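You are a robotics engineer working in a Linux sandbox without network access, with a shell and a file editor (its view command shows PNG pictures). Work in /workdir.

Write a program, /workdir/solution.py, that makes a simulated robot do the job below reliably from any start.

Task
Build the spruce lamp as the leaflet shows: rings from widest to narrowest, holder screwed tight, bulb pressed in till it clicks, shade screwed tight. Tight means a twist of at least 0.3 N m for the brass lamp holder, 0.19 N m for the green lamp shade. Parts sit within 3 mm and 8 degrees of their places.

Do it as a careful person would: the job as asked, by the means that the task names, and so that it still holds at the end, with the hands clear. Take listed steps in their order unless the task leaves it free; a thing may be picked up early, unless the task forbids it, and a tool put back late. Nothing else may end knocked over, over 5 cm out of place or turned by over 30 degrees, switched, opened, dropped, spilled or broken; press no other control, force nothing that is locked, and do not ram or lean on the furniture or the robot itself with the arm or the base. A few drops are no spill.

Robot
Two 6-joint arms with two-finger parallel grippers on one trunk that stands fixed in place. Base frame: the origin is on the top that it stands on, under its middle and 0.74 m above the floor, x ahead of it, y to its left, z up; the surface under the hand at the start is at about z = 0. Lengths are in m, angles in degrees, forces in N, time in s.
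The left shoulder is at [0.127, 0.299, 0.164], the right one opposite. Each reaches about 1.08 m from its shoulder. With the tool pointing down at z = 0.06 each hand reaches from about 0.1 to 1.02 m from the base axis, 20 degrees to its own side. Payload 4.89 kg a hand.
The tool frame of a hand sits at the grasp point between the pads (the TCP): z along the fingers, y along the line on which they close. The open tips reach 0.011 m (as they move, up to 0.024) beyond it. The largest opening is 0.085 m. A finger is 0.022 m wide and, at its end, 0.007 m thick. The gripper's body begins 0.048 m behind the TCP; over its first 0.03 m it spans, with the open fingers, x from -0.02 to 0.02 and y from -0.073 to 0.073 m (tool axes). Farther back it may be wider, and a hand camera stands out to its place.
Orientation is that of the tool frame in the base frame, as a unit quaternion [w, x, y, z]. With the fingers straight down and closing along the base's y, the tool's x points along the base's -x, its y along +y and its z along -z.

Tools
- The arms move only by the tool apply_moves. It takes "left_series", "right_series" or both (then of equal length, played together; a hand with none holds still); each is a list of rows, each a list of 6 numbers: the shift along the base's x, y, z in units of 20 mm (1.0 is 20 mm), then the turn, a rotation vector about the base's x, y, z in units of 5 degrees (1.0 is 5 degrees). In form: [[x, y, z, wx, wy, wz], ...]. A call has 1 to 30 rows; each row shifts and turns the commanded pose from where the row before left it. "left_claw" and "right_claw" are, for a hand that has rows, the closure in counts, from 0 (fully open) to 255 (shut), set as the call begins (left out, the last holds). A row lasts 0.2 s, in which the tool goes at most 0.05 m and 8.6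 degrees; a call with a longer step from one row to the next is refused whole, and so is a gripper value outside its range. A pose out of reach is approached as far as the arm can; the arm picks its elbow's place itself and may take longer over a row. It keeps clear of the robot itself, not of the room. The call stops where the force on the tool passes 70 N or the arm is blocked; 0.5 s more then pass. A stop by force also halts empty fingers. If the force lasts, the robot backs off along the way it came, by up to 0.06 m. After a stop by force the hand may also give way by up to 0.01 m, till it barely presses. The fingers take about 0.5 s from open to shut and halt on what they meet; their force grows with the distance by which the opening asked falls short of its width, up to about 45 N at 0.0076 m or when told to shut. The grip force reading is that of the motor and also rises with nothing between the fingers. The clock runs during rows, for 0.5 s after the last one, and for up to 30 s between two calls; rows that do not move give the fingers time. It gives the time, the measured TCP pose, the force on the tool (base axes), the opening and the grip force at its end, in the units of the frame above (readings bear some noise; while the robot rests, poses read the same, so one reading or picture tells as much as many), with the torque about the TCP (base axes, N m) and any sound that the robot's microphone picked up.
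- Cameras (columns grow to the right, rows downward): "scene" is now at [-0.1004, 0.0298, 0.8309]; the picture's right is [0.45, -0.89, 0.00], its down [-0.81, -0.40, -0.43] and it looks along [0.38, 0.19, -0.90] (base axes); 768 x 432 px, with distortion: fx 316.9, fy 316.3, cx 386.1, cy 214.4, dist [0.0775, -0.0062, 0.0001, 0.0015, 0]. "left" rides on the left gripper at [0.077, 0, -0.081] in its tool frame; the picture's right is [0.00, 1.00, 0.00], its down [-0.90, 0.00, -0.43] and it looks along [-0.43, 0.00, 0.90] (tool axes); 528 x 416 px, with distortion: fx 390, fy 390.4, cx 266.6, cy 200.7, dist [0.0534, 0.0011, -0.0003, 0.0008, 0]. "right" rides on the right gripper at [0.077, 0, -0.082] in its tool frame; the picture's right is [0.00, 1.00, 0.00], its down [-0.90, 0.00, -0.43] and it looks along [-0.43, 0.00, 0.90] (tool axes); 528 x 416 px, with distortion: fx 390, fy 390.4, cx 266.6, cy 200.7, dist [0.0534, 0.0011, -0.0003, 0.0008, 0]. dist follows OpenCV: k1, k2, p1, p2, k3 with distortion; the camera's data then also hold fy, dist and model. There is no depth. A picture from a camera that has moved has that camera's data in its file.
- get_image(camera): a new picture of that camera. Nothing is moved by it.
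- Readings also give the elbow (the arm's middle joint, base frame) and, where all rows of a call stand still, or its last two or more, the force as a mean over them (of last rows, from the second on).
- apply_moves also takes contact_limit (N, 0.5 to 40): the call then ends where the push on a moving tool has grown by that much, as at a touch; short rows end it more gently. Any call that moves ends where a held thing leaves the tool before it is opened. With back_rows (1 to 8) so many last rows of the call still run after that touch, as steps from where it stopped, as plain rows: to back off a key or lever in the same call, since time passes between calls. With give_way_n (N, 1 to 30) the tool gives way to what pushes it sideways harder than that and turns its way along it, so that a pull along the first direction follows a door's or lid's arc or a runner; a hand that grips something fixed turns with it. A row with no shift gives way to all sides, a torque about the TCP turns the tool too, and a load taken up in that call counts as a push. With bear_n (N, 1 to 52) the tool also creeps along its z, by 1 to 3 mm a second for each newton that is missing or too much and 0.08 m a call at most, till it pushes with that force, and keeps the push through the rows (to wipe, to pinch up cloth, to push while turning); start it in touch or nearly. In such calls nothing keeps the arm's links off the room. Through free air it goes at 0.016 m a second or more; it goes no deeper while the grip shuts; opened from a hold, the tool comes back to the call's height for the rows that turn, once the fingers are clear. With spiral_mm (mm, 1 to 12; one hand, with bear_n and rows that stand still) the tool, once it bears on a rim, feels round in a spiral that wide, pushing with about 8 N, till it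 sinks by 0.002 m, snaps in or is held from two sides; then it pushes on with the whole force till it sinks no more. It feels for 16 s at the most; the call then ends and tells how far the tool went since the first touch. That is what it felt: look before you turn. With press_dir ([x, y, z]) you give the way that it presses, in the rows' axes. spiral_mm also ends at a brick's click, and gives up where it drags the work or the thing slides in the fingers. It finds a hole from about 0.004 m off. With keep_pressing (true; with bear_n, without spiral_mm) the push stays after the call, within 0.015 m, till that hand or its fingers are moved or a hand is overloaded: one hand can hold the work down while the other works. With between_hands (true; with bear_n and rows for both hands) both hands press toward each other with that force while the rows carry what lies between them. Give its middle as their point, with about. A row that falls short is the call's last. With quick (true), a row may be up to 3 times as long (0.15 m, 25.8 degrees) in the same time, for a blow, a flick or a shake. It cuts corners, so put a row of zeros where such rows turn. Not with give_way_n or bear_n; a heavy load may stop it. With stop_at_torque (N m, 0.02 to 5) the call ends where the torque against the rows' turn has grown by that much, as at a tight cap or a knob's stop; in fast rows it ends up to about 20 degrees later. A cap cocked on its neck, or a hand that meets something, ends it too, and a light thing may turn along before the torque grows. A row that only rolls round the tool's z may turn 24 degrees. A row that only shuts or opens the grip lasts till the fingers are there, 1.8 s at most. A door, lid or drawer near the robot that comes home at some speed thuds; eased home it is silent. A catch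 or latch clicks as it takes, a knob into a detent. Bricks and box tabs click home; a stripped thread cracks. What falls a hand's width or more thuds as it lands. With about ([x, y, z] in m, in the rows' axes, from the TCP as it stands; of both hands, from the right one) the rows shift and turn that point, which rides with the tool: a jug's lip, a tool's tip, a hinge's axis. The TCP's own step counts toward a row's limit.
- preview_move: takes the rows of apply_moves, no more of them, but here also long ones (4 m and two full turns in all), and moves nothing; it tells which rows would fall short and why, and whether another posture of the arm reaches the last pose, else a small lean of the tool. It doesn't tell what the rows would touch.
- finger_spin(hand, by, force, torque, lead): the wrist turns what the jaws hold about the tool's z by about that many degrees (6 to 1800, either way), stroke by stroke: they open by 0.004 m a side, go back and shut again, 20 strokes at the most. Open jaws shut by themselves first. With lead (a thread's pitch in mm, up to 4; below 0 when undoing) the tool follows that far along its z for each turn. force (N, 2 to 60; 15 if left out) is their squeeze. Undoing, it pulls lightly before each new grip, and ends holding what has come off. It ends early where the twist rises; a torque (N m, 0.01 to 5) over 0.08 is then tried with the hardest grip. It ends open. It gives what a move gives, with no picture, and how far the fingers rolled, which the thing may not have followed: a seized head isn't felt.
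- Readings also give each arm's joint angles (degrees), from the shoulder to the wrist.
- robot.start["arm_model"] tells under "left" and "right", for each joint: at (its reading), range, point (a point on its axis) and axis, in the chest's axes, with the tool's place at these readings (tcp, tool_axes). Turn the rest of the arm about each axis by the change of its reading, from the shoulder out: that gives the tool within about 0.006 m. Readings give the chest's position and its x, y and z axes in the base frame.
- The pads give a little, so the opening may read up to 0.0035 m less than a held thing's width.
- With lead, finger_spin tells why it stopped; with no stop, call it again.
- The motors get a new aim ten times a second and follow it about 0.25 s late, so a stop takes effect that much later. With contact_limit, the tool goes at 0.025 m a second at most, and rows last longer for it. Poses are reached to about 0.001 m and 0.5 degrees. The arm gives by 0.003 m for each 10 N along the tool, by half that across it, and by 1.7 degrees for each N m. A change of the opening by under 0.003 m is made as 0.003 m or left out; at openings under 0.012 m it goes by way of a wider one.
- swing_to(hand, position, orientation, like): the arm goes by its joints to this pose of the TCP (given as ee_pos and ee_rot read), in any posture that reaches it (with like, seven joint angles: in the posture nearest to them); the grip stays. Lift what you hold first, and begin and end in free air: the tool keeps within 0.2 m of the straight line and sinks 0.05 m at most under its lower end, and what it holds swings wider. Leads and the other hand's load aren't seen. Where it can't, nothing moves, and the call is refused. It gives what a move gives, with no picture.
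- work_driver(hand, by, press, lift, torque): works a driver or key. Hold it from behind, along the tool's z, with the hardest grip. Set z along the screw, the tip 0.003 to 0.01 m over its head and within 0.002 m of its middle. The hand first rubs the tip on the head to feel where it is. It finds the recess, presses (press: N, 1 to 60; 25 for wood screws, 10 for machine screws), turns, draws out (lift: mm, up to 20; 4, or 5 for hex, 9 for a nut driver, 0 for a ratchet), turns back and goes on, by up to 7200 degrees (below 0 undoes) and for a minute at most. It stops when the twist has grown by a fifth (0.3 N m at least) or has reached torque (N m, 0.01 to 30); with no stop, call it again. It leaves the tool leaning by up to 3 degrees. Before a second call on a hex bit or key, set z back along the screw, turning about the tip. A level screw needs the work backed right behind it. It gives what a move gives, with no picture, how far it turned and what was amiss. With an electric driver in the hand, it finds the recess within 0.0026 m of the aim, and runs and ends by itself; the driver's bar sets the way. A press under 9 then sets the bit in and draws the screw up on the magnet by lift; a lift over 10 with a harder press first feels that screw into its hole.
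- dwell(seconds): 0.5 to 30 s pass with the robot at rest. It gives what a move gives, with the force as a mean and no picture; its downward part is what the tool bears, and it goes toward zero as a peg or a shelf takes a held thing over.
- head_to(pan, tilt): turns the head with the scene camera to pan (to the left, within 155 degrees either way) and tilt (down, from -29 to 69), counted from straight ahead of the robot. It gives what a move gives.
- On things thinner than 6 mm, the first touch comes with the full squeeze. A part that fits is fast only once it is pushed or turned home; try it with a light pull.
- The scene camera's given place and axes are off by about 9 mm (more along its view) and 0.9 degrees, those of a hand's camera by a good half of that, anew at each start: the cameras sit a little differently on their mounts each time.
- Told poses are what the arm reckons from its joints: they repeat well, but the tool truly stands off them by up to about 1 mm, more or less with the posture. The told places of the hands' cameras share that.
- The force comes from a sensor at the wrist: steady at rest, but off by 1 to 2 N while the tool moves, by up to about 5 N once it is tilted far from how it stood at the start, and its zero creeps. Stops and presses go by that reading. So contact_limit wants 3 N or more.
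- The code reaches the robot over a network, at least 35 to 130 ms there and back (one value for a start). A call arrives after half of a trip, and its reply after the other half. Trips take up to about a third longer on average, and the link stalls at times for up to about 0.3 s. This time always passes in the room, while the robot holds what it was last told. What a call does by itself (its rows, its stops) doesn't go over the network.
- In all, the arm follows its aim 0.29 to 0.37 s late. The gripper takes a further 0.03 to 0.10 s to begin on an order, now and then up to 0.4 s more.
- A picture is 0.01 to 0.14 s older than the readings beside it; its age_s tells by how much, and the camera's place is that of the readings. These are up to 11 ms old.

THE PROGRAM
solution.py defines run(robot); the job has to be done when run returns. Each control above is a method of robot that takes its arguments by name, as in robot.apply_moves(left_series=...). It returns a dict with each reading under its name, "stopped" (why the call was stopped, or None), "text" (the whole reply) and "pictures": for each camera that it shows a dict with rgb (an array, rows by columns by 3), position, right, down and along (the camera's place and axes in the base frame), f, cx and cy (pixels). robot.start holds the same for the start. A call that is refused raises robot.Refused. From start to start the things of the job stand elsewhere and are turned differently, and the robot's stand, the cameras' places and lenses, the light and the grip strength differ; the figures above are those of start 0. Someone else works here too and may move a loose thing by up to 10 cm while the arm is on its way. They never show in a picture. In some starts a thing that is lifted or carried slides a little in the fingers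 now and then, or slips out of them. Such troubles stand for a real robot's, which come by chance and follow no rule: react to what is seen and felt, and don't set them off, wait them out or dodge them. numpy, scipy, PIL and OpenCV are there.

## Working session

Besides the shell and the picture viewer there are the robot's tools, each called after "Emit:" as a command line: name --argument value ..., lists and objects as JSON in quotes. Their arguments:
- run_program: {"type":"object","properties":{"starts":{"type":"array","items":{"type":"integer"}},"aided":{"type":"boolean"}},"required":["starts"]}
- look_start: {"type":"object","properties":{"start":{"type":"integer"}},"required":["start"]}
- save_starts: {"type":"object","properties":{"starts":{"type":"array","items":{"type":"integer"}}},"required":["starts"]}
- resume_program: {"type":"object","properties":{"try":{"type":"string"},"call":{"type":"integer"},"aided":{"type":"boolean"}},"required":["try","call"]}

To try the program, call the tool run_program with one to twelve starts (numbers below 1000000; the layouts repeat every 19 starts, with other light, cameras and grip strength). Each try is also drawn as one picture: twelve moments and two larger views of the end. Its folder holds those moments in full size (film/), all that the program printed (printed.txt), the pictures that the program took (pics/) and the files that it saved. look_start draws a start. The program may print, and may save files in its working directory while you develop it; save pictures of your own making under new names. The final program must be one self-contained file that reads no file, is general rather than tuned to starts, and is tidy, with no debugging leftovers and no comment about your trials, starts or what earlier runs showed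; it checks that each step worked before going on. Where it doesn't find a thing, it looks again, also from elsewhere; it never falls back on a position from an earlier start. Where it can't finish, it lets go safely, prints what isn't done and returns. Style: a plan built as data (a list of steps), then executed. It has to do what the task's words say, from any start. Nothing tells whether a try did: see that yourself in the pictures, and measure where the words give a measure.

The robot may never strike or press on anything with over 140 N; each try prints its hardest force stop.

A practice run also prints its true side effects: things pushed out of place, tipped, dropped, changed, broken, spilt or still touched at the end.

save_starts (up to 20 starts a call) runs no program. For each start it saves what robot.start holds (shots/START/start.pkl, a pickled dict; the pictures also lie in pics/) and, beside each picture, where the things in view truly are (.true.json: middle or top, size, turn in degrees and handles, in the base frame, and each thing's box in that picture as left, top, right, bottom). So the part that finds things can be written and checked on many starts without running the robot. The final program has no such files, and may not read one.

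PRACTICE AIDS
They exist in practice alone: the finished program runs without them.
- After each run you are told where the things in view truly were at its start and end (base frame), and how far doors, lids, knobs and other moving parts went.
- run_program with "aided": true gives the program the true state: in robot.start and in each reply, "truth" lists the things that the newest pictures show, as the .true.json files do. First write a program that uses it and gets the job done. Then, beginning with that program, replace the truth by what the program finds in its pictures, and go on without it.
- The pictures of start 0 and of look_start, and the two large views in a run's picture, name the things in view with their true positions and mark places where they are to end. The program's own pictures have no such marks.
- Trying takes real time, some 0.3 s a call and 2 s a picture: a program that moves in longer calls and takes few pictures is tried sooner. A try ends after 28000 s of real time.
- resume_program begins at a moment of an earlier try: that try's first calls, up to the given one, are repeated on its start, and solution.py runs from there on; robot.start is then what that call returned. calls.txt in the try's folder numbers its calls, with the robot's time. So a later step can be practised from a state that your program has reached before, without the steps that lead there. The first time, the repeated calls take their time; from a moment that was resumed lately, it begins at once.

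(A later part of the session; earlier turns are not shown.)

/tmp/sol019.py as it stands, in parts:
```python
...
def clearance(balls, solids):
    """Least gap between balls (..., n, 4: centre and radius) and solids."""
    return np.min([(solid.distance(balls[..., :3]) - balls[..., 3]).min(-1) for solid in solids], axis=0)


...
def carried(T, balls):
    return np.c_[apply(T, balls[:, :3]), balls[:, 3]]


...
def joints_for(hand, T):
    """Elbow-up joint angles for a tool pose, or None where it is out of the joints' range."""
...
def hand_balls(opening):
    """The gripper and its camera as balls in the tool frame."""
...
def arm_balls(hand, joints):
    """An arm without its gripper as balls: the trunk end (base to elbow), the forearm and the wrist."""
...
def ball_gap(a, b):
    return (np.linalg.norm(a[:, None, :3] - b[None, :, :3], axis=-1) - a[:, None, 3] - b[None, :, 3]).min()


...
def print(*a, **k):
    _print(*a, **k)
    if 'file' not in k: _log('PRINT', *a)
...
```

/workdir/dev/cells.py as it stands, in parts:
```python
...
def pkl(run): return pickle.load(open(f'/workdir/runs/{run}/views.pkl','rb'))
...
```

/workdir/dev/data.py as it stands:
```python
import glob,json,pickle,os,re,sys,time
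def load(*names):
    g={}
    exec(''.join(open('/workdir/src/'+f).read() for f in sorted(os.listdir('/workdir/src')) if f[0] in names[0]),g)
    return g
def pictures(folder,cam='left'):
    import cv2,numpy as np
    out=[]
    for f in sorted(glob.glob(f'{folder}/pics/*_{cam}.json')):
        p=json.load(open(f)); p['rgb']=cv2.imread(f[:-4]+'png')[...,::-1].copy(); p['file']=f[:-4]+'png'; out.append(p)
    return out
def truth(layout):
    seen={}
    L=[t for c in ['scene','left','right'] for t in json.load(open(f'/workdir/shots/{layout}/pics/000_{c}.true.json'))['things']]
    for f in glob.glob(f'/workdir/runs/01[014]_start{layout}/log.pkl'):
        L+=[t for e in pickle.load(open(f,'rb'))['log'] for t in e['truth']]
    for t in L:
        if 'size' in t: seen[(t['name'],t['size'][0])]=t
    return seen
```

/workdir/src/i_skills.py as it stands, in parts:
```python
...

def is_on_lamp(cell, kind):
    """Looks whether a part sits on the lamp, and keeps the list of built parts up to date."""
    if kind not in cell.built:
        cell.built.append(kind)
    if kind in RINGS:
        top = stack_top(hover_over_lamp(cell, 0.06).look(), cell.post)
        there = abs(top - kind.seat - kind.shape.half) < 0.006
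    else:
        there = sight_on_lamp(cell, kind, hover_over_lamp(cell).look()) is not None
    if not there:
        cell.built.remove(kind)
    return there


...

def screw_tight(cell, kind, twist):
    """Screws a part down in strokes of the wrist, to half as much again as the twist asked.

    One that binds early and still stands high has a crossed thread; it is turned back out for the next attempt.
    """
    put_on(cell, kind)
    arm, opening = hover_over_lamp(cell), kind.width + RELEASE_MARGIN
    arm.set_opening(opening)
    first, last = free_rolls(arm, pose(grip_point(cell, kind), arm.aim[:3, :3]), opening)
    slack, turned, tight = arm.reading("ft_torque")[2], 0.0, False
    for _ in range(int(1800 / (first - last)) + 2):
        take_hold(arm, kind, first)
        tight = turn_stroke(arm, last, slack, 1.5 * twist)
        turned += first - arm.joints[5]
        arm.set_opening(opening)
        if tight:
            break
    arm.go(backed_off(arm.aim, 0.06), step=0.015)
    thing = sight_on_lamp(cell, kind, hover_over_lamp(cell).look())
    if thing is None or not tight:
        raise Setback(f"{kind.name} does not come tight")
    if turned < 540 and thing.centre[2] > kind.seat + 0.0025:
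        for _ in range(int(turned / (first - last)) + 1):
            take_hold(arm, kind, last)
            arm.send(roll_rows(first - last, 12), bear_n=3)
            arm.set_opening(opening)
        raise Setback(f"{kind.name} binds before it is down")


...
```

```bash
cd /workdir && cat src/e_finders.py src/g_cell.py dev/hooks.py dev/tbulb.py build.sh; cat both.sh dev/both.sh; nproc
```

```text
# ----------------------------------------------------------------------------- finding things

KIT = [*RINGS, HOLDER, BULB, SHADE]
MAT_SIZE = (0.592, 0.252)
LEAFLET_WIDTH, LEAFLET_LENGTH, LEAFLET_LEAN = 0.42, 0.31, 30
GOOD_SCORE, FAINT_SCORE = 0.42, 0.3
SEARCHES = [("pale", (0.03, 0.045), 0.35, [SHADE.shape]),
            ("black", (0.018,), GOOD_SCORE, [STAND]),
            ("yellow", (0.01, 0.022), GOOD_SCORE, [HOLDER.shape, BULB.shape]),
            ("white", (0.01, 0.022), GOOD_SCORE, [ring.shape for ring in RINGS])]
DIRECTIONS = np.array([turn(Z, yaw) @ turn(Y, tilt) @ Z for tilt in range(0, 181, 10)
                       for yaw in np.linspace(0, 360, int(36 * np.sin(np.radians(tilt))) + 1, endpoint=False)])


def find_rectangle(views, region, size, colours, step):
    """Pose of a level rectangle of known size, within a box, that has the first colour and lies amid the second."""
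    span = 2 * np.hypot(*region.half[:2])
    grid = plane_grid(pose(region.place[:3, 3]), span, span, step)
    votes = np.where(region.distance(grid) < 0, np.subtract(*colour_votes(views, grid, colours)), -1).astype(np.float32)
    window = 2 * (np.array(size) / step / 2).astype(int) + 1

    def best_place(yaw):
        warp = cv2.getRotationMatrix2D((len(votes) / 2, len(votes) / 2), yaw, 1)
        turned = cv2.warpAffine(votes, warp, votes.shape)
        contrast = cv2.blur(turned, window) - 0.5 * cv2.blur(turned, window + 2 * (window.min() // 4))
        _, value, _, cell = cv2.minMaxLoc(contrast)
        return value, yaw, tuple(cv2.invertAffineTransform(warp) @ [*cell, 1])

    yaw = max(map(best_place, np.arange(-45.0, 135, 3)))[1]
    value, yaw, cell = max(map(best_place, yaw + np.arange(-3, 3, 0.2)))
    if value < 0.3:
        raise Setback(f"no {colours[0]} patch of {size[0]} by {size[1]} m is in view")
    return pose(grid[0, 0] + step * np.r_[cell, 0], turn(Z, yaw))


def find_leaflet(views, features, board):
    """The leaflet as a solid: its face is the plane, leaning away from the board, on which most features lie."""
    features = features[features[:, 2] > 0.01]
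    bins = np.arange(-1, 1, 0.002)
    faces = []
    for yaw in np.arange(0, 360, 0.5):
        axes = turn(Z, yaw) @ turn(X, 90 - LEAFLET_LEAN)
        counts = np.convolve(np.histogram((features - board[:3, 3]) @ axes[:, 2], bins)[0], [1, 2, 1], "same")
        faces.append((counts.max(), yaw, bins[counts.argmax()] + 0.001))
    count, yaw, offset = max(faces)
    if count < 20:
        raise Setback("the leaflet is not in view")
    axes = turn(Z, yaw) @ turn(X, 90 - LEAFLET_LEAN)
    foot = board[:3, 3] + offset * axes[:, 2]
    foot -= axes[:, 1] * foot[2] / axes[2, 1]
    strip = plane_grid(pose(foot + 0.04 * axes[:, 1], axes), 1.4, 0.07, 0.004)
    paper, wood = colour_votes(views, strip, ["white", "wood"]).mean(1)
    middle = strip[0, np.convolve(paper - wood, np.ones(int(LEAFLET_WIDTH / 0.004)), "same").argmax()]
    middle = foot + axes @ [(middle - foot) @ axes[:, 0], LEAFLET_LENGTH / 2, -0.1]
    return Box(pose(middle, axes), (LEAFLET_WIDTH / 2 + 0.004, LEAFLET_LENGTH / 2 + 0.004, 0.1))


def views_of_point(views, point, count=5):
    return sorted([view for view in views if view.sees(point)], key=lambda v: np.linalg.norm(v.eye - point))[:count]


def tangent_planes(views, seed, colour, radius):
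    """Planes, as outward normal and offset, that graze the patch of colour which each view shows at a point."""
    planes = []
    for view in views:
        axes = frame_about(seed - view.eye)
        grid = plane_grid(pose(seed, axes), 2 * radius, 2 * radius, 0.0007)
        pixels = view.project(grid)
        seen = view.sees(grid, pixels)
        labels = ndimage.label(ndimage.binary_opening(seen & (sample(view.colours[colour], pixels) > 0.5),
                                                      iterations=2))[0]
        central = labels[(labels > 0) & (np.linalg.norm(grid - seed, axis=-1) < radius / 3)]
        if central.size:
            patch = labels == np.bincount(central).argmax()
            points, whole = grid[patch], ndimage.binary_erosion(seen, iterations=3)[patch]
            for outward in (axes @ heading(angle) for angle in range(0, 360, 20)):
                k = (points @ outward).argmax()
                ray = unit(points[k] - view.eye)
                normal = unit(outward - ray * (outward @ ray))
                planes += [[*normal, normal @ view.eye]] * int(whole[k])
    return np.array(planes).reshape(-1, 4)


def inscribed(shape, planes, count):
    """The few poses, unlike each other, in which a shape best touches all the planes; with their misfits."""
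    normals, along = planes[:, :3], DIRECTIONS @ planes[:, :3].T
    reach = np.max([r * np.sqrt(np.abs(1 - along ** 2)) + h * along for r, h in shape.corners], axis=0)
    wanted, weights = planes[:, 3] - reach, np.ones_like(reach)
    for _ in range(6):
        weighted = normals.T * weights[:, None]
        centres = np.linalg.solve(weighted @ normals + 1e-9 * np.eye(3), weighted @ wanted[..., None])[..., 0]
        weights = 1 / (1 + ((centres @ normals.T - wanted) / 0.0012) ** 2)
    misfit, poses = -np.log(weights).mean(1), []
    for _ in range(count):
        k = misfit.argmin()
        poses.append((misfit[k], Sighting(shape, centres[k], DIRECTIONS[k])))
        misfit[DIRECTIONS @ DIRECTIONS[k] > 0.85] = np.inf
    return poses


def fit_level(thing, views, height, reaches=(0.004, 0.003, 0.002, 0.0015), slack=0.0001):
    """Fits a thing that stands upright with its middle at a known height."""
    return fit(Sighting(thing.shape, np.r_[thing.centre[:2], height], Z), views, reaches,
               shift=(0.02, 0.02, slack), tilt=0.01)


def fit_resting(trials, views, supports):
    """The best fit from several first guesses, preferring poses that rest on the supports."""
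    def merit(thing):
        return thing.score - 0.15 * ramp(abs(clearance(thing.rims, supports)), 0.001, 0.006)

    best = max([fit(thing, views) for thing in trials], key=merit)
    nudged = [Sighting(best.shape, best.centre + 0.002 * way, unit(best.axis + 0.15 * lean))
              for way, lean in zip((Z, -Z, X, -X, Y, -Y), (0 * Z, 0 * Z, X, -X, Y, -Y))]
    best = max([best] + [fit(thing, views) for thing in nudged], key=merit)
    for height in (0, BOARD_TOP):
        level = fit_level(best, views, height + best.shape.half, (0.008, 0.005, 0.003, 0.002, 0.0015, 0.0015))
        if merit(level) + 0.04 * (best.axis[2] > 0.99) > merit(best):
            best = level
    return best


def identify(seed, shapes, views, supports):
    """The shape and pose that best explain what the views show at a point, or None."""
    radius = 1.3 * max(np.hypot(shape.radius, shape.half) for shape in shapes)
    planes = {colour: tangent_planes(views, seed, colour, radius) for colour in {shape.colour for shape in shapes}}
    ranked = sorted([entry for shape in shapes if len(planes[shape.colour]) > 18
                     for entry in inscribed(shape, planes[shape.colour], 12)], key=lambda entry: entry[0])
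    trials = [thing for misfit, thing in ranked[:12] if misfit < 2 and np.linalg.norm(thing.centre - seed) < radius]
    thing = trials and fit_resting(trials, views, supports)
    possible = thing and clearance(thing.rims, supports) > -0.008 and len(views_of_point(views, thing.centre)) > 1
    return thing if possible else None


def find_parts(views, board, fixtures, shapes, margin=0.0):
    """Sightings of the things with these shapes that lie on and around the board, by shape."""
    found = {}
    for colour, heights, least_score, family in SEARCHES:
        family = [shape for shape in family if shape in shapes]
        grid = np.array([plane_grid(shifted(board, (z - BOARD_TOP) * Z), 0.9 + margin, 0.56 + margin, 0.003)
                         for z in heights])
        votes = np.array([colour_votes(views, level, [colour], 2)[0] ** 2 for level in grid])
        votes *= np.min([solid.distance(grid) for solid in fixtures + [t.solid for t in found.values()]], 0) > 0.005
        for _ in range(25):
            missing = [shape.radius for shape in family if shape not in found]
            if not missing:
                break
            blurred = ndimage.gaussian_filter(votes, (0, max(missing) / 0.006, max(missing) / 0.006))
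            if blurred.max() < 0.2:
                break
            seed = grid.reshape(-1, 3)[blurred.argmax()]
            votes[np.linalg.norm((grid - seed)[..., :2], axis=-1) < 0.015] = 0
            thing = identify(seed, family, views_of_point(views, seed), fixtures)
            if thing and thing.score > least_score:
                votes[thing.solid.distance(grid) < 0.008] = 0
                if thing.shape not in found or thing.score > found[thing.shape].score:
                    found[thing.shape] = thing
    return found


def stack_top(view, post):
    """The height at which the brass post goes into the topmost white ring; that of the foot if there is none."""
    heights = np.arange(FOOT_TOP - 0.01, POST_TOP - 0.002, 0.0005)
    front = np.r_[post + 0.0052 * unit(view.eye[:2] - post), 0] + heights[:, None] * Z
    white = sample(view.colours["white"], view.project(front)[None])[0]
    drop = np.convolve(white, np.r_[-np.ones(12), np.ones(12)] / 12, "valid")
    return heights[drop.argmax() + 12] if drop.max() > 0.5 else FOOT_TOP


# ----------------------------------------------------------------------------- the bench

TABLE = Box(pose(-Z), (3, 3, 1))
UNSEEN_ROOM = Box(pose([0, 0, 0]), (3, 3, 0.27))
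SURVEY_HEIGHT = 0.32
NEAR_TOUR = [(0.27, -0.02, 180), (0.06, -0.03, 180), (-0.13, -0.03, 180), (-0.12, -0.04, -90),
             (-0.28, -0.02, 0), (-0.09, -0.03, 0), (0.1, -0.02, 0), (0.1, -0.02, -90)]
WIDE_TOUR = [(0.3, -0.08, -90), (0.42, -0.08, -45), (0.32, 0.04, 0), (0.34, 0.14, 90), (0.16, 0.1, 90),
             (0.0, 0.04, 90), (-0.2, 0.02, 90), (-0.26, -0.06, 135), (-0.28, -0.14, 180), (-0.3, -0.14, -90)]


class Cell:
    """The robot and what it has seen of the bench."""

    def __init__(self, robot):
        self.robot, self.readings = robot, robot.start
        self.arms = {hand: Arm(self, hand) for hand in SIDE}
        self.resting_balls = {hand: np.vstack(arm_balls(hand, arm.joints)) for hand, arm in self.arms.items()}
        self.board = self.foot = self.leaflet = self.post = None
        self.loose, self.built, self.failed_grasps = {}, [], []
        self.sounds, self.tours = "", 0

    def on_post(self, height):
        return np.r_[self.post, height]

    def lamp_top(self):
        return max([POST_TOP] + [kind.seat + kind.shape.half for kind in self.built])

    def fixtures(self):
        """The table, the board, the leaflet, the foot in its jig and the lamp as far as it is built."""
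        board = Box(shifted(self.board, -BOARD_TOP * Z), (*np.divide(BOARD_SIZE, 2), BOARD_TOP))
        foot = Box(shifted(self.foot, -FOOT_TOP * Z), (0.046, 0.046, FOOT_TOP))
        jig = [Box(foot.place @ pose([u, v, 0]), (0.015, 0.015, JIG_TOP)) for u in (-0.04, 0.04) for v in (-0.04, 0.04)]
        lamp = [Cylinder(self.on_post(kind.seat), Z, kind.shape.radius, kind.shape.half) for kind in self.built]
        return [TABLE, board, self.leaflet, foot, *jig, Cylinder(self.on_post(0), Z, 0.005, POST_TOP), *lamp]

    def solids(self, without=None):
        """All that the hands keep off; what lies farther from the board than is searched counts as cluttered."""
        if self.post is None:
            return [UNSEEN_ROOM]
        beyond = [Box(self.board @ pose([u, v, 0]), (1, 1, 0.11))
                  for u, v in ((1.6, 0), (-1.6, 0), (0, 1.45), (0, -1.45))]
        return self.fixtures() + beyond + [thing.solid for shape, thing in self.loose.items() if shape is not without]

    def use(self, hand):
        """Parks the other arm and returns this one."""
        other = self.arms[OTHER[hand]]
        other.park()
        self.resting_balls = {name: np.vstack(arm_balls(name, PARKED[name])) for name in SIDE}
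        return self.arms[hand]

    def tour(self, stops):
        """Pictures of the left hand's camera from about these places over the board; no two tours are alike."""
        arm, views = self.use("left"), []
        arm.set_opening(FULL_OPENING)
        aside = 0.025 * (self.tours > 0) * heading(137 * self.tours)
        self.tours += 1
        for u, v, yaw in stops:
            poses = arm.route(self.board @ pose(aside + [u, v, SURVEY_HEIGHT - BOARD_TOP], pointing_down(yaw)))
            if poses:
                arm.go(*poses)
                views.append(arm.look())
        if len(views) < 4:
            raise Setback("the hand camera cannot get over the board")
        return views

    def map_bench(self):
        """Finds the board, the foot with its post and the leaflet, and calibrates the left hand's camera on the way."""
        scene = View(self.robot.get_image(camera="scene")["pictures"]["scene"])
        scene.develop(np.eye(4), white_balance([scene]))
        in_reach = Box(pose([0.35, 0, BOARD_TOP]), (0.7, 0.9, 1))
        self.board = find_rectangle([scene], in_reach, MAT_SIZE, ("green", "wood"), 0.004)
        arm, views = self.arms["left"], self.tour(NEAR_TOUR)
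        gains = white_balance(views)
        fault, features = calibrate([view.develop(np.eye(4), gains) for view in views])
        arm.camera_fault, arm.camera_gains = fault, gains
        views = [view.develop(fault, gains) for view in views]
        self.board = find_rectangle(views, Box(self.board, (0.38, 0.21, 1)), MAT_SIZE, ("green", "wood"), 0.0015)
        over_board = Box(shifted(self.board, (FOOT_TOP - BOARD_TOP) * Z), (*np.divide(MAT_SIZE, 2), 1))
        self.foot = find_rectangle(views, over_board, FOOT_SIZE, ("wood", "green"), 0.0015)
        self.leaflet, self.post = find_leaflet(views, features, self.board), self.foot[:2, 3]
        if self.sight_lamp(views_of_point(views, self.on_post(POST_TOP)), 0.003) < GOOD_SCORE:
            self.post = None
            raise Setback("the post is not seen on the foot")
        return views

    def find_loose(self, views, margin=0.0):
        """Finds the parts that are not on the lamp yet."""
        lamp = Cylinder(self.on_post(0), Z, 0.012, 0.22)
        wanted = [kind.shape for kind in KIT if kind not in self.built] + [STAND]
        found = find_parts(views, self.board, self.fixtures() + [lamp], wanted, margin)
        self.loose = {shape: thing for shape, thing in found.items() if lamp.distance(thing.centre) > 0}

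    def survey(self, wide=False):
        """Looks over the board again, or over the board and the table around it."""
        self.find_loose(self.tour(NEAR_TOUR + WIDE_TOUR * wide), 0.25 * wide)

    def sight_lamp(self, views, doubt):
        """Measures anew where the lamp's axis is, from the post's end or the holder; returns how well they fit."""
        shape, height = (HOLDER.shape, HOLDER.seat) if HOLDER in self.built else (POST_END, POST_TOP - POST_END.half)
        top = fit(Sighting(shape, self.on_post(height), Z), views, shift=(doubt, doubt, 0.0005), tilt=0.01)
        if top.score > GOOD_SCORE:
            self.post = top.centre[:2]
        return top.score




# ---- dev hooks
import sys, pickle, time, functools
_LOG = open('log.txt', 'w', buffering=1); _C = []; _VIEWS = []
np.set_printoptions(suppress=True, precision=1, linewidth=200)
def _log(*a):
    print(f"{_C[0].readings.get('clock', 0):6.1f}", *a, file=_LOG)
_print = print
def print(*a, **k):
    _print(*a, **k)
    if 'file' not in k: _log('PRINT', *a)
_init = Cell.__init__
def _cinit(self, robot):
    _C.append(self); self.truth = {}; _init(self, robot)
    get = robot.get_image
    class Proxy:
        def __getattr__(s, n): return getattr(robot, n)
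        def get_image(s, camera):
            r = get(camera=camera); self.now = {}
            for t in r.get('truth') or []:
                if 'size' in t:
                    n = t['name']; k = min(RINGS, key=lambda k: abs(k.width - t['size'][0])) if 'ring' in n else {'holder': HOLDER, 'bulb': BULB, 'shade': SHADE, 'foot': 'foot'}.get(n.split()[-1])
                    self.truth[k] = self.now[k] = t
            self.picture = r['pictures'][camera]
            return r
        def preview_move(s, **k):
            r = robot.preview_move(**k)
            if 'fall short' in r['text']: _log('PREVIEW', list(k)[0], len(list(k.values())[0]), r['text'][:150].replace('\n', ' '))
            return r
    self.robot = Proxy()
Cell.__init__ = _cinit
def _err(k, thing):
    t = _C[0].truth.get(k)
    return f"tilt {angle_between(thing.axis, Z):.1f} score {thing.score:.2f}" + (f" err {(thing.centre - t['centre']) * 1000} true tilt {t['tilt']}" if t else f" at {thing.centre * 1000}")
_look = Arm.look
def _alook(self):
    v = _look(self); c = _C[0]; h = self.held
    _VIEWS.append(dict(by=sys._getframe(1).f_code.co_name, pic={k: a for k, a in c.picture.items() if k != 'rgb'}, tool=v.tool, opening=v.opening, blockers=v.blockers, fault=self.camera_fault, gains=self.camera_gains,
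                       post=c.post, built=[k.name for k in c.built], held=h and (h.kind.name, h.thing.centre, h.thing.axis), truth={getattr(k, 'name', k): t for k, t in c.now.items()},
                       board=c.board, foot=c.foot, leaflet=c.leaflet and (c.leaflet.place, c.leaflet.half), loose={k.name: (c.loose[k.shape].centre, c.loose[k.shape].axis) for k in KIT if k.shape in c.loose}, clock=c.readings.get('clock')))
    pickle.dump(_VIEWS, open('views.pkl', 'wb')); v.number = len(_VIEWS) - 1
    return v
Arm.look = _alook
def _after(owner, name, report):
    f = getattr(owner, name) if owner else globals()[name]
    @functools.wraps(f)
    def g(*a, **k):
        r = f(*a, **k); s = report(r, *a, **k)
        if s: _log(name, s)
        return r
    setattr(owner, name, g) if owner else globals().__setitem__(name, g)
def _short(c, k):
    th, t = c.loose.get(k.shape), c.truth.get(k); n = k.name.split()[-1]
    if th is None: return f"{n} MISSING {t and (t['centre'], t['tilt'])}"
    tilt = angle_between(th.axis, Z)
    return f"{n} {th.score:.2f}" + (f" e{np.linalg.norm(th.centre - t['centre']) * 1000:.1f}" + (f" t{tilt:.0f}/{t['tilt']}" if max(tilt, t['tilt']) > 3 else '') if t else '')
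def _post(c): return f"post {(c.post - c.truth['foot']['centre'][:2]) * 1000 if 'foot' in c.truth else c.post * 1000}"
_after(Cell, 'find_loose', lambda r, c, *a: f"#{len(_VIEWS) - 1} fault {c.arms['left'].camera_fault[:3, 3] * 1000} " + ' | '.join(_short(c, k) for k in KIT if k not in c.built))
_after(Cell, 'sight_lamp', lambda r, c, *a: f"#{len(_VIEWS) - 1} {r:.2f} {_post(c)}")
_after(None, 'measure_grip', lambda r, arm, v: f"#{v.number} {arm.held.kind.name} in hand {arm.held.thing.centre * 1000} {np.degrees(arm.held.thing.axis[:2])} " + _err(arm.held.kind, arm.held.thing.moved(v.tool)))
_after(None, 'stack_top', lambda r, v, p: f"#{v.number} {r:.4f}")
_after(None, 'sight_on_lamp', lambda r, c, k, v: f"#{v.number} {k.name} " + (f"z {r.centre[2]:.4f} " + _err(k, r) if r else 'NONE'))
def _grasp(g, *a): return f"{g.hand} {g.grip.kind.name} lean {angle_between(g.place[:3, 2], -Z):.0f} in hand {g.grip.thing.centre * 1000} {np.degrees(g.grip.thing.axis[:2])} spare {(g.opening - g.grip.width) * 1000:.0f}" if g else 'none'
_after(None, 'approach', _grasp)
_after(None, 'set_down', lambda r, arm: f"p {arm.pose[:3, 3] * 1000} lean {angle_between(arm.pose[:3, 2], -Z):.0f}")
_after(None, 'roll_clear', lambda r, *a: str(r))
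_TZ = []
_after(None, 'turn_stroke', lambda r, arm, *a: (f"{r} roll {arm.joints[5]:.0f} z {arm.pose[2, 3]:.4f} " + ' '.join(_TZ), _TZ.clear())[0])
_after(None, 'lower_onto_lamp', lambda r, arm: f"z {apply(arm.pose, arm.held.thing.centre)[2]:.4f} F {arm.reading('force')}")
def _sent(r, arm, rows, **k):
    h = arm.cell.readings.get('heard'); by = sys._getframe(2).f_code.co_name
    if by in ('turn_stroke', 'twist_on_hand') and not h:
        return _TZ.append(('.' if by[1] == 'w' else f"[{arm.joints[5]:.0f}]" if k else '') + f"{arm.reading('ft_torque')[2] * 100:.0f}")
    if r or h or 'spiral_mm' in k or 'bear_n' in k or (255 in k.values() and arm.pose[2, 3] < 0.12):
        return f"{sys._getframe(2).f_code.co_name} {list(k)} {str(r or '')[:60]} {h or ''} p {arm.pose[:3, 3] * 1000} roll {arm.joints[5]:.0f} F {arm.reading('force')} Tz {arm.reading('ft_torque')[2]} w {arm.opening}" + (' | ' + ' '.join(l for l in arm.cell.readings['text'].split('\n') if len(l) > 70) if 'spiral_mm' in k else '')
_after(Arm, 'send', _sent)
from cells import *
def mg(th,view,mode):
    believed=th.moved(view.tool)
    def refit(slide,shift,tilt):
        return fit(Sighting(believed.shape,believed.centre-slide*Z,believed.axis),[view],(0.005,0.003,0.002,0.0015,0.001,0.001),shift,tilt,held=True)
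    L=[refit(s,(0.002,0.003)[mode],0.5) for s in (0,.004,.008)]
    m=[t.score-15*np.linalg.norm(t.centre-believed.centre) for t in L]
    return L[np.argmax(m)].moved(np.linalg.inv(view.tool)) if L[np.argmax(m)].score>GOOD_SCORE else Sighting(th.shape,th.centre,th.axis)
runs=[os.path.basename(r) for r in sorted(glob.glob('/workdir/runs/01[69]_*'))]
for run in runs[int(sys.argv[1])::2]:
    E=entries(run)
    for i,e in enumerate(E[:-2]):
        if e['by']=='pick' and e['held'] and e['held'][0]=='the bulb' and E[i+2]['by']=='lower_onto_lamp':
            V=[view(x) for x in E[i:i+3]]; tr=np.mean([apply(np.linalg.inv(x['tool']),x['truth']['the bulb']['centre']) for x in E[i+1:i+3] if 'the bulb' in x['truth']],0)
            s=f"{run[1:3]}_{run[9:]:2s} {(e['held'][1]-tr)[::2]*1000}"
            for sh,mode,off in ((GLASS,0,0*Z),(GLASS,1,0*Z),(GLASS,1,-.004*Z),(GLASS,1,.007*X),(GLASS,1,.003*(X-Z))):
                th=Sighting(sh,*e['held'][1:]); sc=[]
                for v in V:
                    th=mg(th,v,mode); sc.append(round(th.score*100))
                    if v is V[0]: th.centre=th.centre+off
                s+=f"| {min(sc)} {(th.centre-tr)[::2]*1000} {np.degrees(np.arctan2(*th.axis[::2])-np.arctan2(*e['held'][2][::2])):.0f} "
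            print(s)
#!/bin/sh
cat /workdir/src/*.py > /workdir/solution.py
[ "$1" = dev ] && cat /workdir/dev/hooks.py >> /workdir/solution.py
python /workdir/dev/lint.py; python -c "import ast;ast.parse(open('/workdir/solution.py').read())"; wc -l /workdir/solution.py
#!/bin/sh
export OMP_NUM_THREADS=1 OPENBLAS_NUM_THREADS=1
timeout 570 python $1 0 > /tmp/o0.txt 2>&1 &
timeout 570 python $1 1 > /tmp/o1.txt 2>&1; wait; cat /tmp/o0.txt /tmp/o1.txt | head -${2:-40}
2cat: both.sh: No such file or directory
```

```bash
cd /workdir && cat dev/ed.py dev/cells.py dev/mc.py dev/surveys.py dev/mkchaos.py | head -150
```

```text
def sub(f,a,b,n=1):
    p=f'/workdir/src/{f}.py' if '/' not in f else f; s=open(p).read(); assert s.count(a)==n,(f,a,s.count(a)); open(p,'w').write(s.replace(a,b))
def block(f,start,end,new):
    p=f'/workdir/src/{f}.py' if '/' not in f else f; s=open(p).read(); i=s.index(start); j=s.index(end,i+1) if end else len(s); open(p,'w').write(s[:i]+new+s[j:])
from replay import *
class R: pass
def cell_of(e):
    r=R(); r.start=pickle.load(open('/workdir/shots/0/start.pkl','rb')); c=Cell(r)
    c.resting_balls={n:np.vstack(arm_balls(n,PARKED[n])) for n in SIDE}
    c.board,c.foot,c.leaflet,c.post=e['board'],e['foot'],Box(*e['leaflet']),e['post'][:2]
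    c.loose={NAME[n].shape:Sighting(NAME[n].shape,*a) for n,a in e['loose'].items()}
    c.loose[STAND]=Sighting(STAND,apply(c.board,[-0.13,-0.06,0.004]),Z); c.built=[NAME[n] for n in e['built']]
    return c
def pkl(run): return pickle.load(open(f'/workdir/runs/{run}/views.pkl','rb'))
NAME.update({n[4:]:k for n,k in NAME.items() if n.startswith('the ')})
from cells import *
def desc(c,g):
    th=g.grip.thing
    return f"{g.hand[0]} c{c:.1f} lean {angle_between(g.place[:3,2],-Z):.0f} w{g.grip.width*1000:.0f}+{(g.opening-g.grip.width)*1000:.0f} at {th.centre*1000} ax {np.round(th.axis,2).tolist()}"
def first(c,k):
    t=time.process_time(); out=[next(grasps(c,h,k),None) for h in SIDE]; out=[o for o in out if o]
    return (desc(*min(out,key=lambda o:o[0])) if out else 'NONE')+f" {time.process_time()-t:.1f}s"
if __name__=='__main__':
  for run,i in (('016_start4',118),('016_start10',63),('016_start14',9),('016_start12',9)):
    c=cell_of(pkl(run)[i]); c.built=[*RINGS,HOLDER]; c.loose={s:t for s,t in c.loose.items() if s in(BULB.shape,SHADE.shape,STAND)}
    print(run,first(c,BULB),'gap',clearance(c.loose[BULB.shape].rims,c.fixtures()[2:]))
from cells import *
def surveys(run):
    """(views, reference entry, truth) of each near tour in a run"""
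    E=entries(run); log=open(f'/workdir/runs/{run}/log.txt').read()
    for last in map(int,re.findall(r'find_loose #(\d+)',log)):
        first=last
        while first>0 and E[first-1]['by']=='tour' and last-first<7: first-=1
        ref=E[last+1] if last==7 else E[last]
        tr={}
        for e in E[first:last+1]: tr.update(e['truth'])
        yield last,E[first:last+1],ref,tr
SH=[(1,7),(10,7),(10,62),(12,7),(13,7),(14,7),(14,78),(15,7),(15,58),(16,7),(16,90),(18,7),(4,7),(4,73),(4,81),(4,101),(4,117),(5,7),(5,42),(8,7),(9,7),(9,78),(9,105)]
def get(run,i):
    last,E,ref,tr=[s for s in surveys(run) if s[0]==i][0]
    return [view(e,ref['fault'],ref['gains']) for e in E],cell_of(ref),tr
import sys,pickle
modes=eval(sys.argv[1])
F={tuple(pickle.load(open(f'/workdir/shots/{n}/start.pkl','rb'))['left_ee_pos']):(n,m) for n,m in modes.items()}
print(f'''
_F = {F}
_lower, _fetch = lower_onto_lamp, fetch
_done = set()
def _mode(): 
    p = _C[0].robot.start['left_ee_pos']
    return next((m for k, m in _F.items() if np.abs(np.subtract(k, p)).max() < 3e-4), (0, {{}}))
def lower_onto_lamp(arm):
    n, m = _mode(); k = arm.held.kind; key = k.name.split()[-1]
    if key in m and key not in _done:
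        _done.add(key); height, tilt, share = m[key]; c = arm.cell; rng = np.random.default_rng(n)
        p = arm.aim[:3, 3] * (1 - share) + c.on_post(0) * share; p[2] = height
        for _ in range(40):
            T = pose(p, turn(heading(rng.uniform(0, 360)), tilt) @ arm.aim[:3, :3])
            poses = arm.fits(joints_for('left', T), arm.balls, c.solids(), 0.01) and arm.route(T)
            if poses:
                arm.go(*poses); break
            p[2] += 0.002
        _log('CHAOS drop', key, arm.pose[:3, 3] * 1000, angle_between(arm.pose[:3, 2], -Z))
        r = c.robot.apply_moves(left_series=[STILL] * 3, left_claw=int(255 * (1 - (k.width + 0.012) / FULL_OPENING))); _log(r.get('heard'))
        arm.set_opening(0)
    return _lower(arm)
def fetch(cell, kind):
    if 'roll' in _mode()[1] and 'roll' not in _done:
        _done.add('roll'); b = cell.loose[BULB.shape]; roll_clear(cell, b); cell.survey(); _log('ROLLED', b.axis * 100, (cell.loose[BULB.shape].centre - b.centre) * 1000)
    return _fetch(cell, kind)
''')
```

```bash
cd /workdir && cat dev/replay.py && cat > dev/t.py <<'E'
from cells import *
def gaps(T,opening):
    q=joints_for('left',T)
    if q is None: return None
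    trunk,fore,wrist=arm_balls('left',q); tool=carried(T,hand_balls(opening)); whole=np.vstack([trunk,fore,wrist,tool])
    other=np.vstack(arm_balls('right',PARKED['right']))
    return np.array([ball_gap(tool,trunk),ball_gap(wrist,trunk),ball_gap(tool,fore),clearance(whole,MAST),clearance(tool,MAST),ball_gap(whole,other),-q[4]/1000])*1000
for r in sorted(glob.glob('/workdir/runs/01[69]_*')):
    E=pkl(os.path.basename(r)); s=os.path.basename(r)[1:].replace('start','').ljust(6)
    for by in (('tour',),('pick',),('lower_onto_lamp',),('is_on_lamp','screw_tight')):
        G=[g for g in (gaps(e['tool'],e['opening']) for e in E if e['by'] in by) if g is not None]
        s+=' | '+(' '.join(f'{v:3.0f}' for v in np.min(G,0)) if G else '')
    print(s)
E
cd dev && python t.py | head -30
```

```text
from data import *
globals().update(load('abcdefghi'))
np.set_printoptions(suppress=True,precision=1,linewidth=200)
NAME={k.name:k for k in KIT}
def entries(run):
    E=pickle.load(open(f'/workdir/runs/{run}/views.pkl','rb'))
    files=sorted(glob.glob(f'/workdir/runs/{run}/pics/*_left.json')+glob.glob(f'/workdir/runs/{run}/pics/*_right.json'))
    P=[(f,np.array(json.load(open(f))['position'])) for f in files]; k=0
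    for i,e in enumerate(E):
        for j in range(k,len(P)):
            if np.abs(P[j][1]-e['pic']['position']).max()<2e-4 and not os.path.basename(P[j][0]).startswith('000'): e['file']=P[j][0][:-4]+'png'; k=j+1; break
        e['n']=i; e['run']=run
    return E
def view(e,fault=None,gains=None):
    v=View(dict(e['pic'],rgb=cv2.imread(e['file'])[...,::-1].copy()),e['tool'],e['opening'],e['blockers'])
    gains=e['gains'] if gains is None else gains
    return v.develop(e['fault'] if fault is None else fault,white_balance([v]) if gains is None else gains)
def draw(v,things,size=130,scale=2,held=True,centre=None):
    c=v.project(things[0].centre if centre is None else centre); l,t=np.round(c-size/2).astype(int)
    M=np.array([[scale,0,(-l+0.5)*scale-0.5],[0,scale,(-t+0.5)*scale-0.5]],float)
    im=cv2.warpAffine(v.rgb,M,(int(round(size*scale)),)*2,flags=cv2.INTER_CUBIC)
    for th,col in zip(things,[(255,0,0),(0,0,255),(255,0,255)]):
        ev=edge_evidence(v,th,0.0015,held)
        if ev is None: continue
        for p in v.project(ev[0])@M[:,:2].T+M[:,2]: cv2.circle(im,tuple((p*16).round().astype(int)),16,col,-1,cv2.LINE_AA,4)
    return im
def sheet(tiles,cols,out='/workdir/m.png'):
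    tiles=list(tiles)+[tiles[0]*0]*(-len(tiles)%cols)
    cv2.imwrite(out,np.vstack([np.hstack(tiles[i:i+cols]) for i in range(0,len(tiles),cols)])[...,::-1])
def held(e): return Sighting(NAME[e['held'][0]].shape,*e['held'][1:]).moved(e['tool'])
16_1   | 237 251 103 109 109 200 -90 |  42 103  79 163 189 302 -105 | 154 177  89 163 314 407 -102 | 118 172 103 163 277 407 -90
16_10  | 215 247 103  88  88 211 -90 |  75  91 103  71  71 233 -90 | 146 174 102 166 337 407 -91 | 114 171 103 167 302 407 -90
16_12  | 238 252 103  84  84 195 -90 |  45  98  96  32  32 255 -97 | 127 133  86 163 225 408 -106 |  98 166 103 163 238 405 -90
16_13  | 264 257 103  90  90 190 -90 |  79  98 103 101 101 214 -90 | 170 183 100 163 274 412 -92 | 133 178 103 163 241 390 -90
16_14  | 221 248 103  97  97 230 -90 |  53 114 102  96  96 258 -91 | 153 176  97 167 325 407 -92 | 118 172 103 164 289 407 -90
16_15  | 257 257 103  56  56 167 -90 |  38  99  87  32  32 124 -105 | 118 122 100 164 254 408 -90 | 126 175 103 164 231 398 -90
16_16  | 232 251 103  52  52 155 -90 |  35  83  85  29  29 158 -108 |  46 126 101 163 262 412 -92 | 108 168 103 163 237 411 -90
16_18  | 262 257 103 110 110 201 -90 |  86  84  90  76  76 255 -103 | 132  99  94 163 278 409 -99 | 118 172 103 163 248 406 -90
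16_4   | 244 253 103  78  78 116 -90 |  53  95  99  48  48 127 -94 | 117 136 101 163 250 412 -92 | 111 169 103 163 230 403 -90
16_5   | 191 243 103  71  71 207 -90 |  36  98  77  28  28 207 -107 |  90 150 100 167 302 407 -93 |  62 160 103 167 270 407 -90
16_8   | 227 249 103 107 107 253 -90 |  36 108  85  26  27 232 -103 | 110 138 101 166 316 407 -92 | 104 168 103 167 295 407 -90
16_9   | 156 235 103  65  74 101 -90 |  64 103  96  30  30  83 -97 | 118 161 103 163 273 408 -90 |  90 164 103 163 246 408 -90
19_0   | 210 246 103  52  52 162 -90 |  39 105  87  24  24 180 -102 | 115 162 101 163 266 407 -92 |  74 163 103 163 241 407 -90
19_10  | 222 248 103  88  88 236 -90 |  72  92  89  71  71 232 -104 | 149 176  98 166 337 407 -91 | 114 170 103 167 303 407 -90
19_11  | 184 241 103  90  90 202 -90 |  49  71  80  75  75 242 -112 |  99 156 100 162 320 407 -93 |  70 161 103 164 290 408 -90
19_12  | 221 248 103  59  59 175 -90 |  31 112  93  33  33 255 -100 | 129 167 100 163 288 408 -93 |  97 166 103 163 251 407 -90
19_14  | 221 249 103  97  97 230 -90 |  44 114 102 134 134 290 -91 | 152 176 101 167 334 407 -92 | 118 172 103 166 305 407 -90
19_17  | 253 255 103  87  87 206 -90 |  41 105  92  54  54 188 -101 | 160 177  98 163 296 410 -94 | 125 174 103 163 266 407 -90
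19_2   | 189 242 103   8   8 183 -90 |  48  98  90  24  24 161 -103 |  85 145 101 163 253 408 -92 |  60 160 103 163 229 407 -90
19_3   | 221 248 103  50  50 188 -90 |  48 106  87 129 174 390 -102 | 120 161 100 163 268 409 -93 |  91 164 103 163 242 408 -90
19_4   | 252 254 103  78  78 139 -90 |  45  90 101  46  46 124 -92 | 144 171 103 163 253 410 -90 | 113 170 103 164 228 407 -90
19_6   | 139 233 103  46  46 103 -90 |  82  83  89  22  22 254 -104 | 104 158 103 163 273 408 -91 |  84 163 103 163 240 408 -90
19_7   | 208 246 102  35  35 171 -91 |  91  98  84  24  24 199 -108 | 113 157  95 163 264 408 -94 |  66 163 103 163 231 407 -90
```

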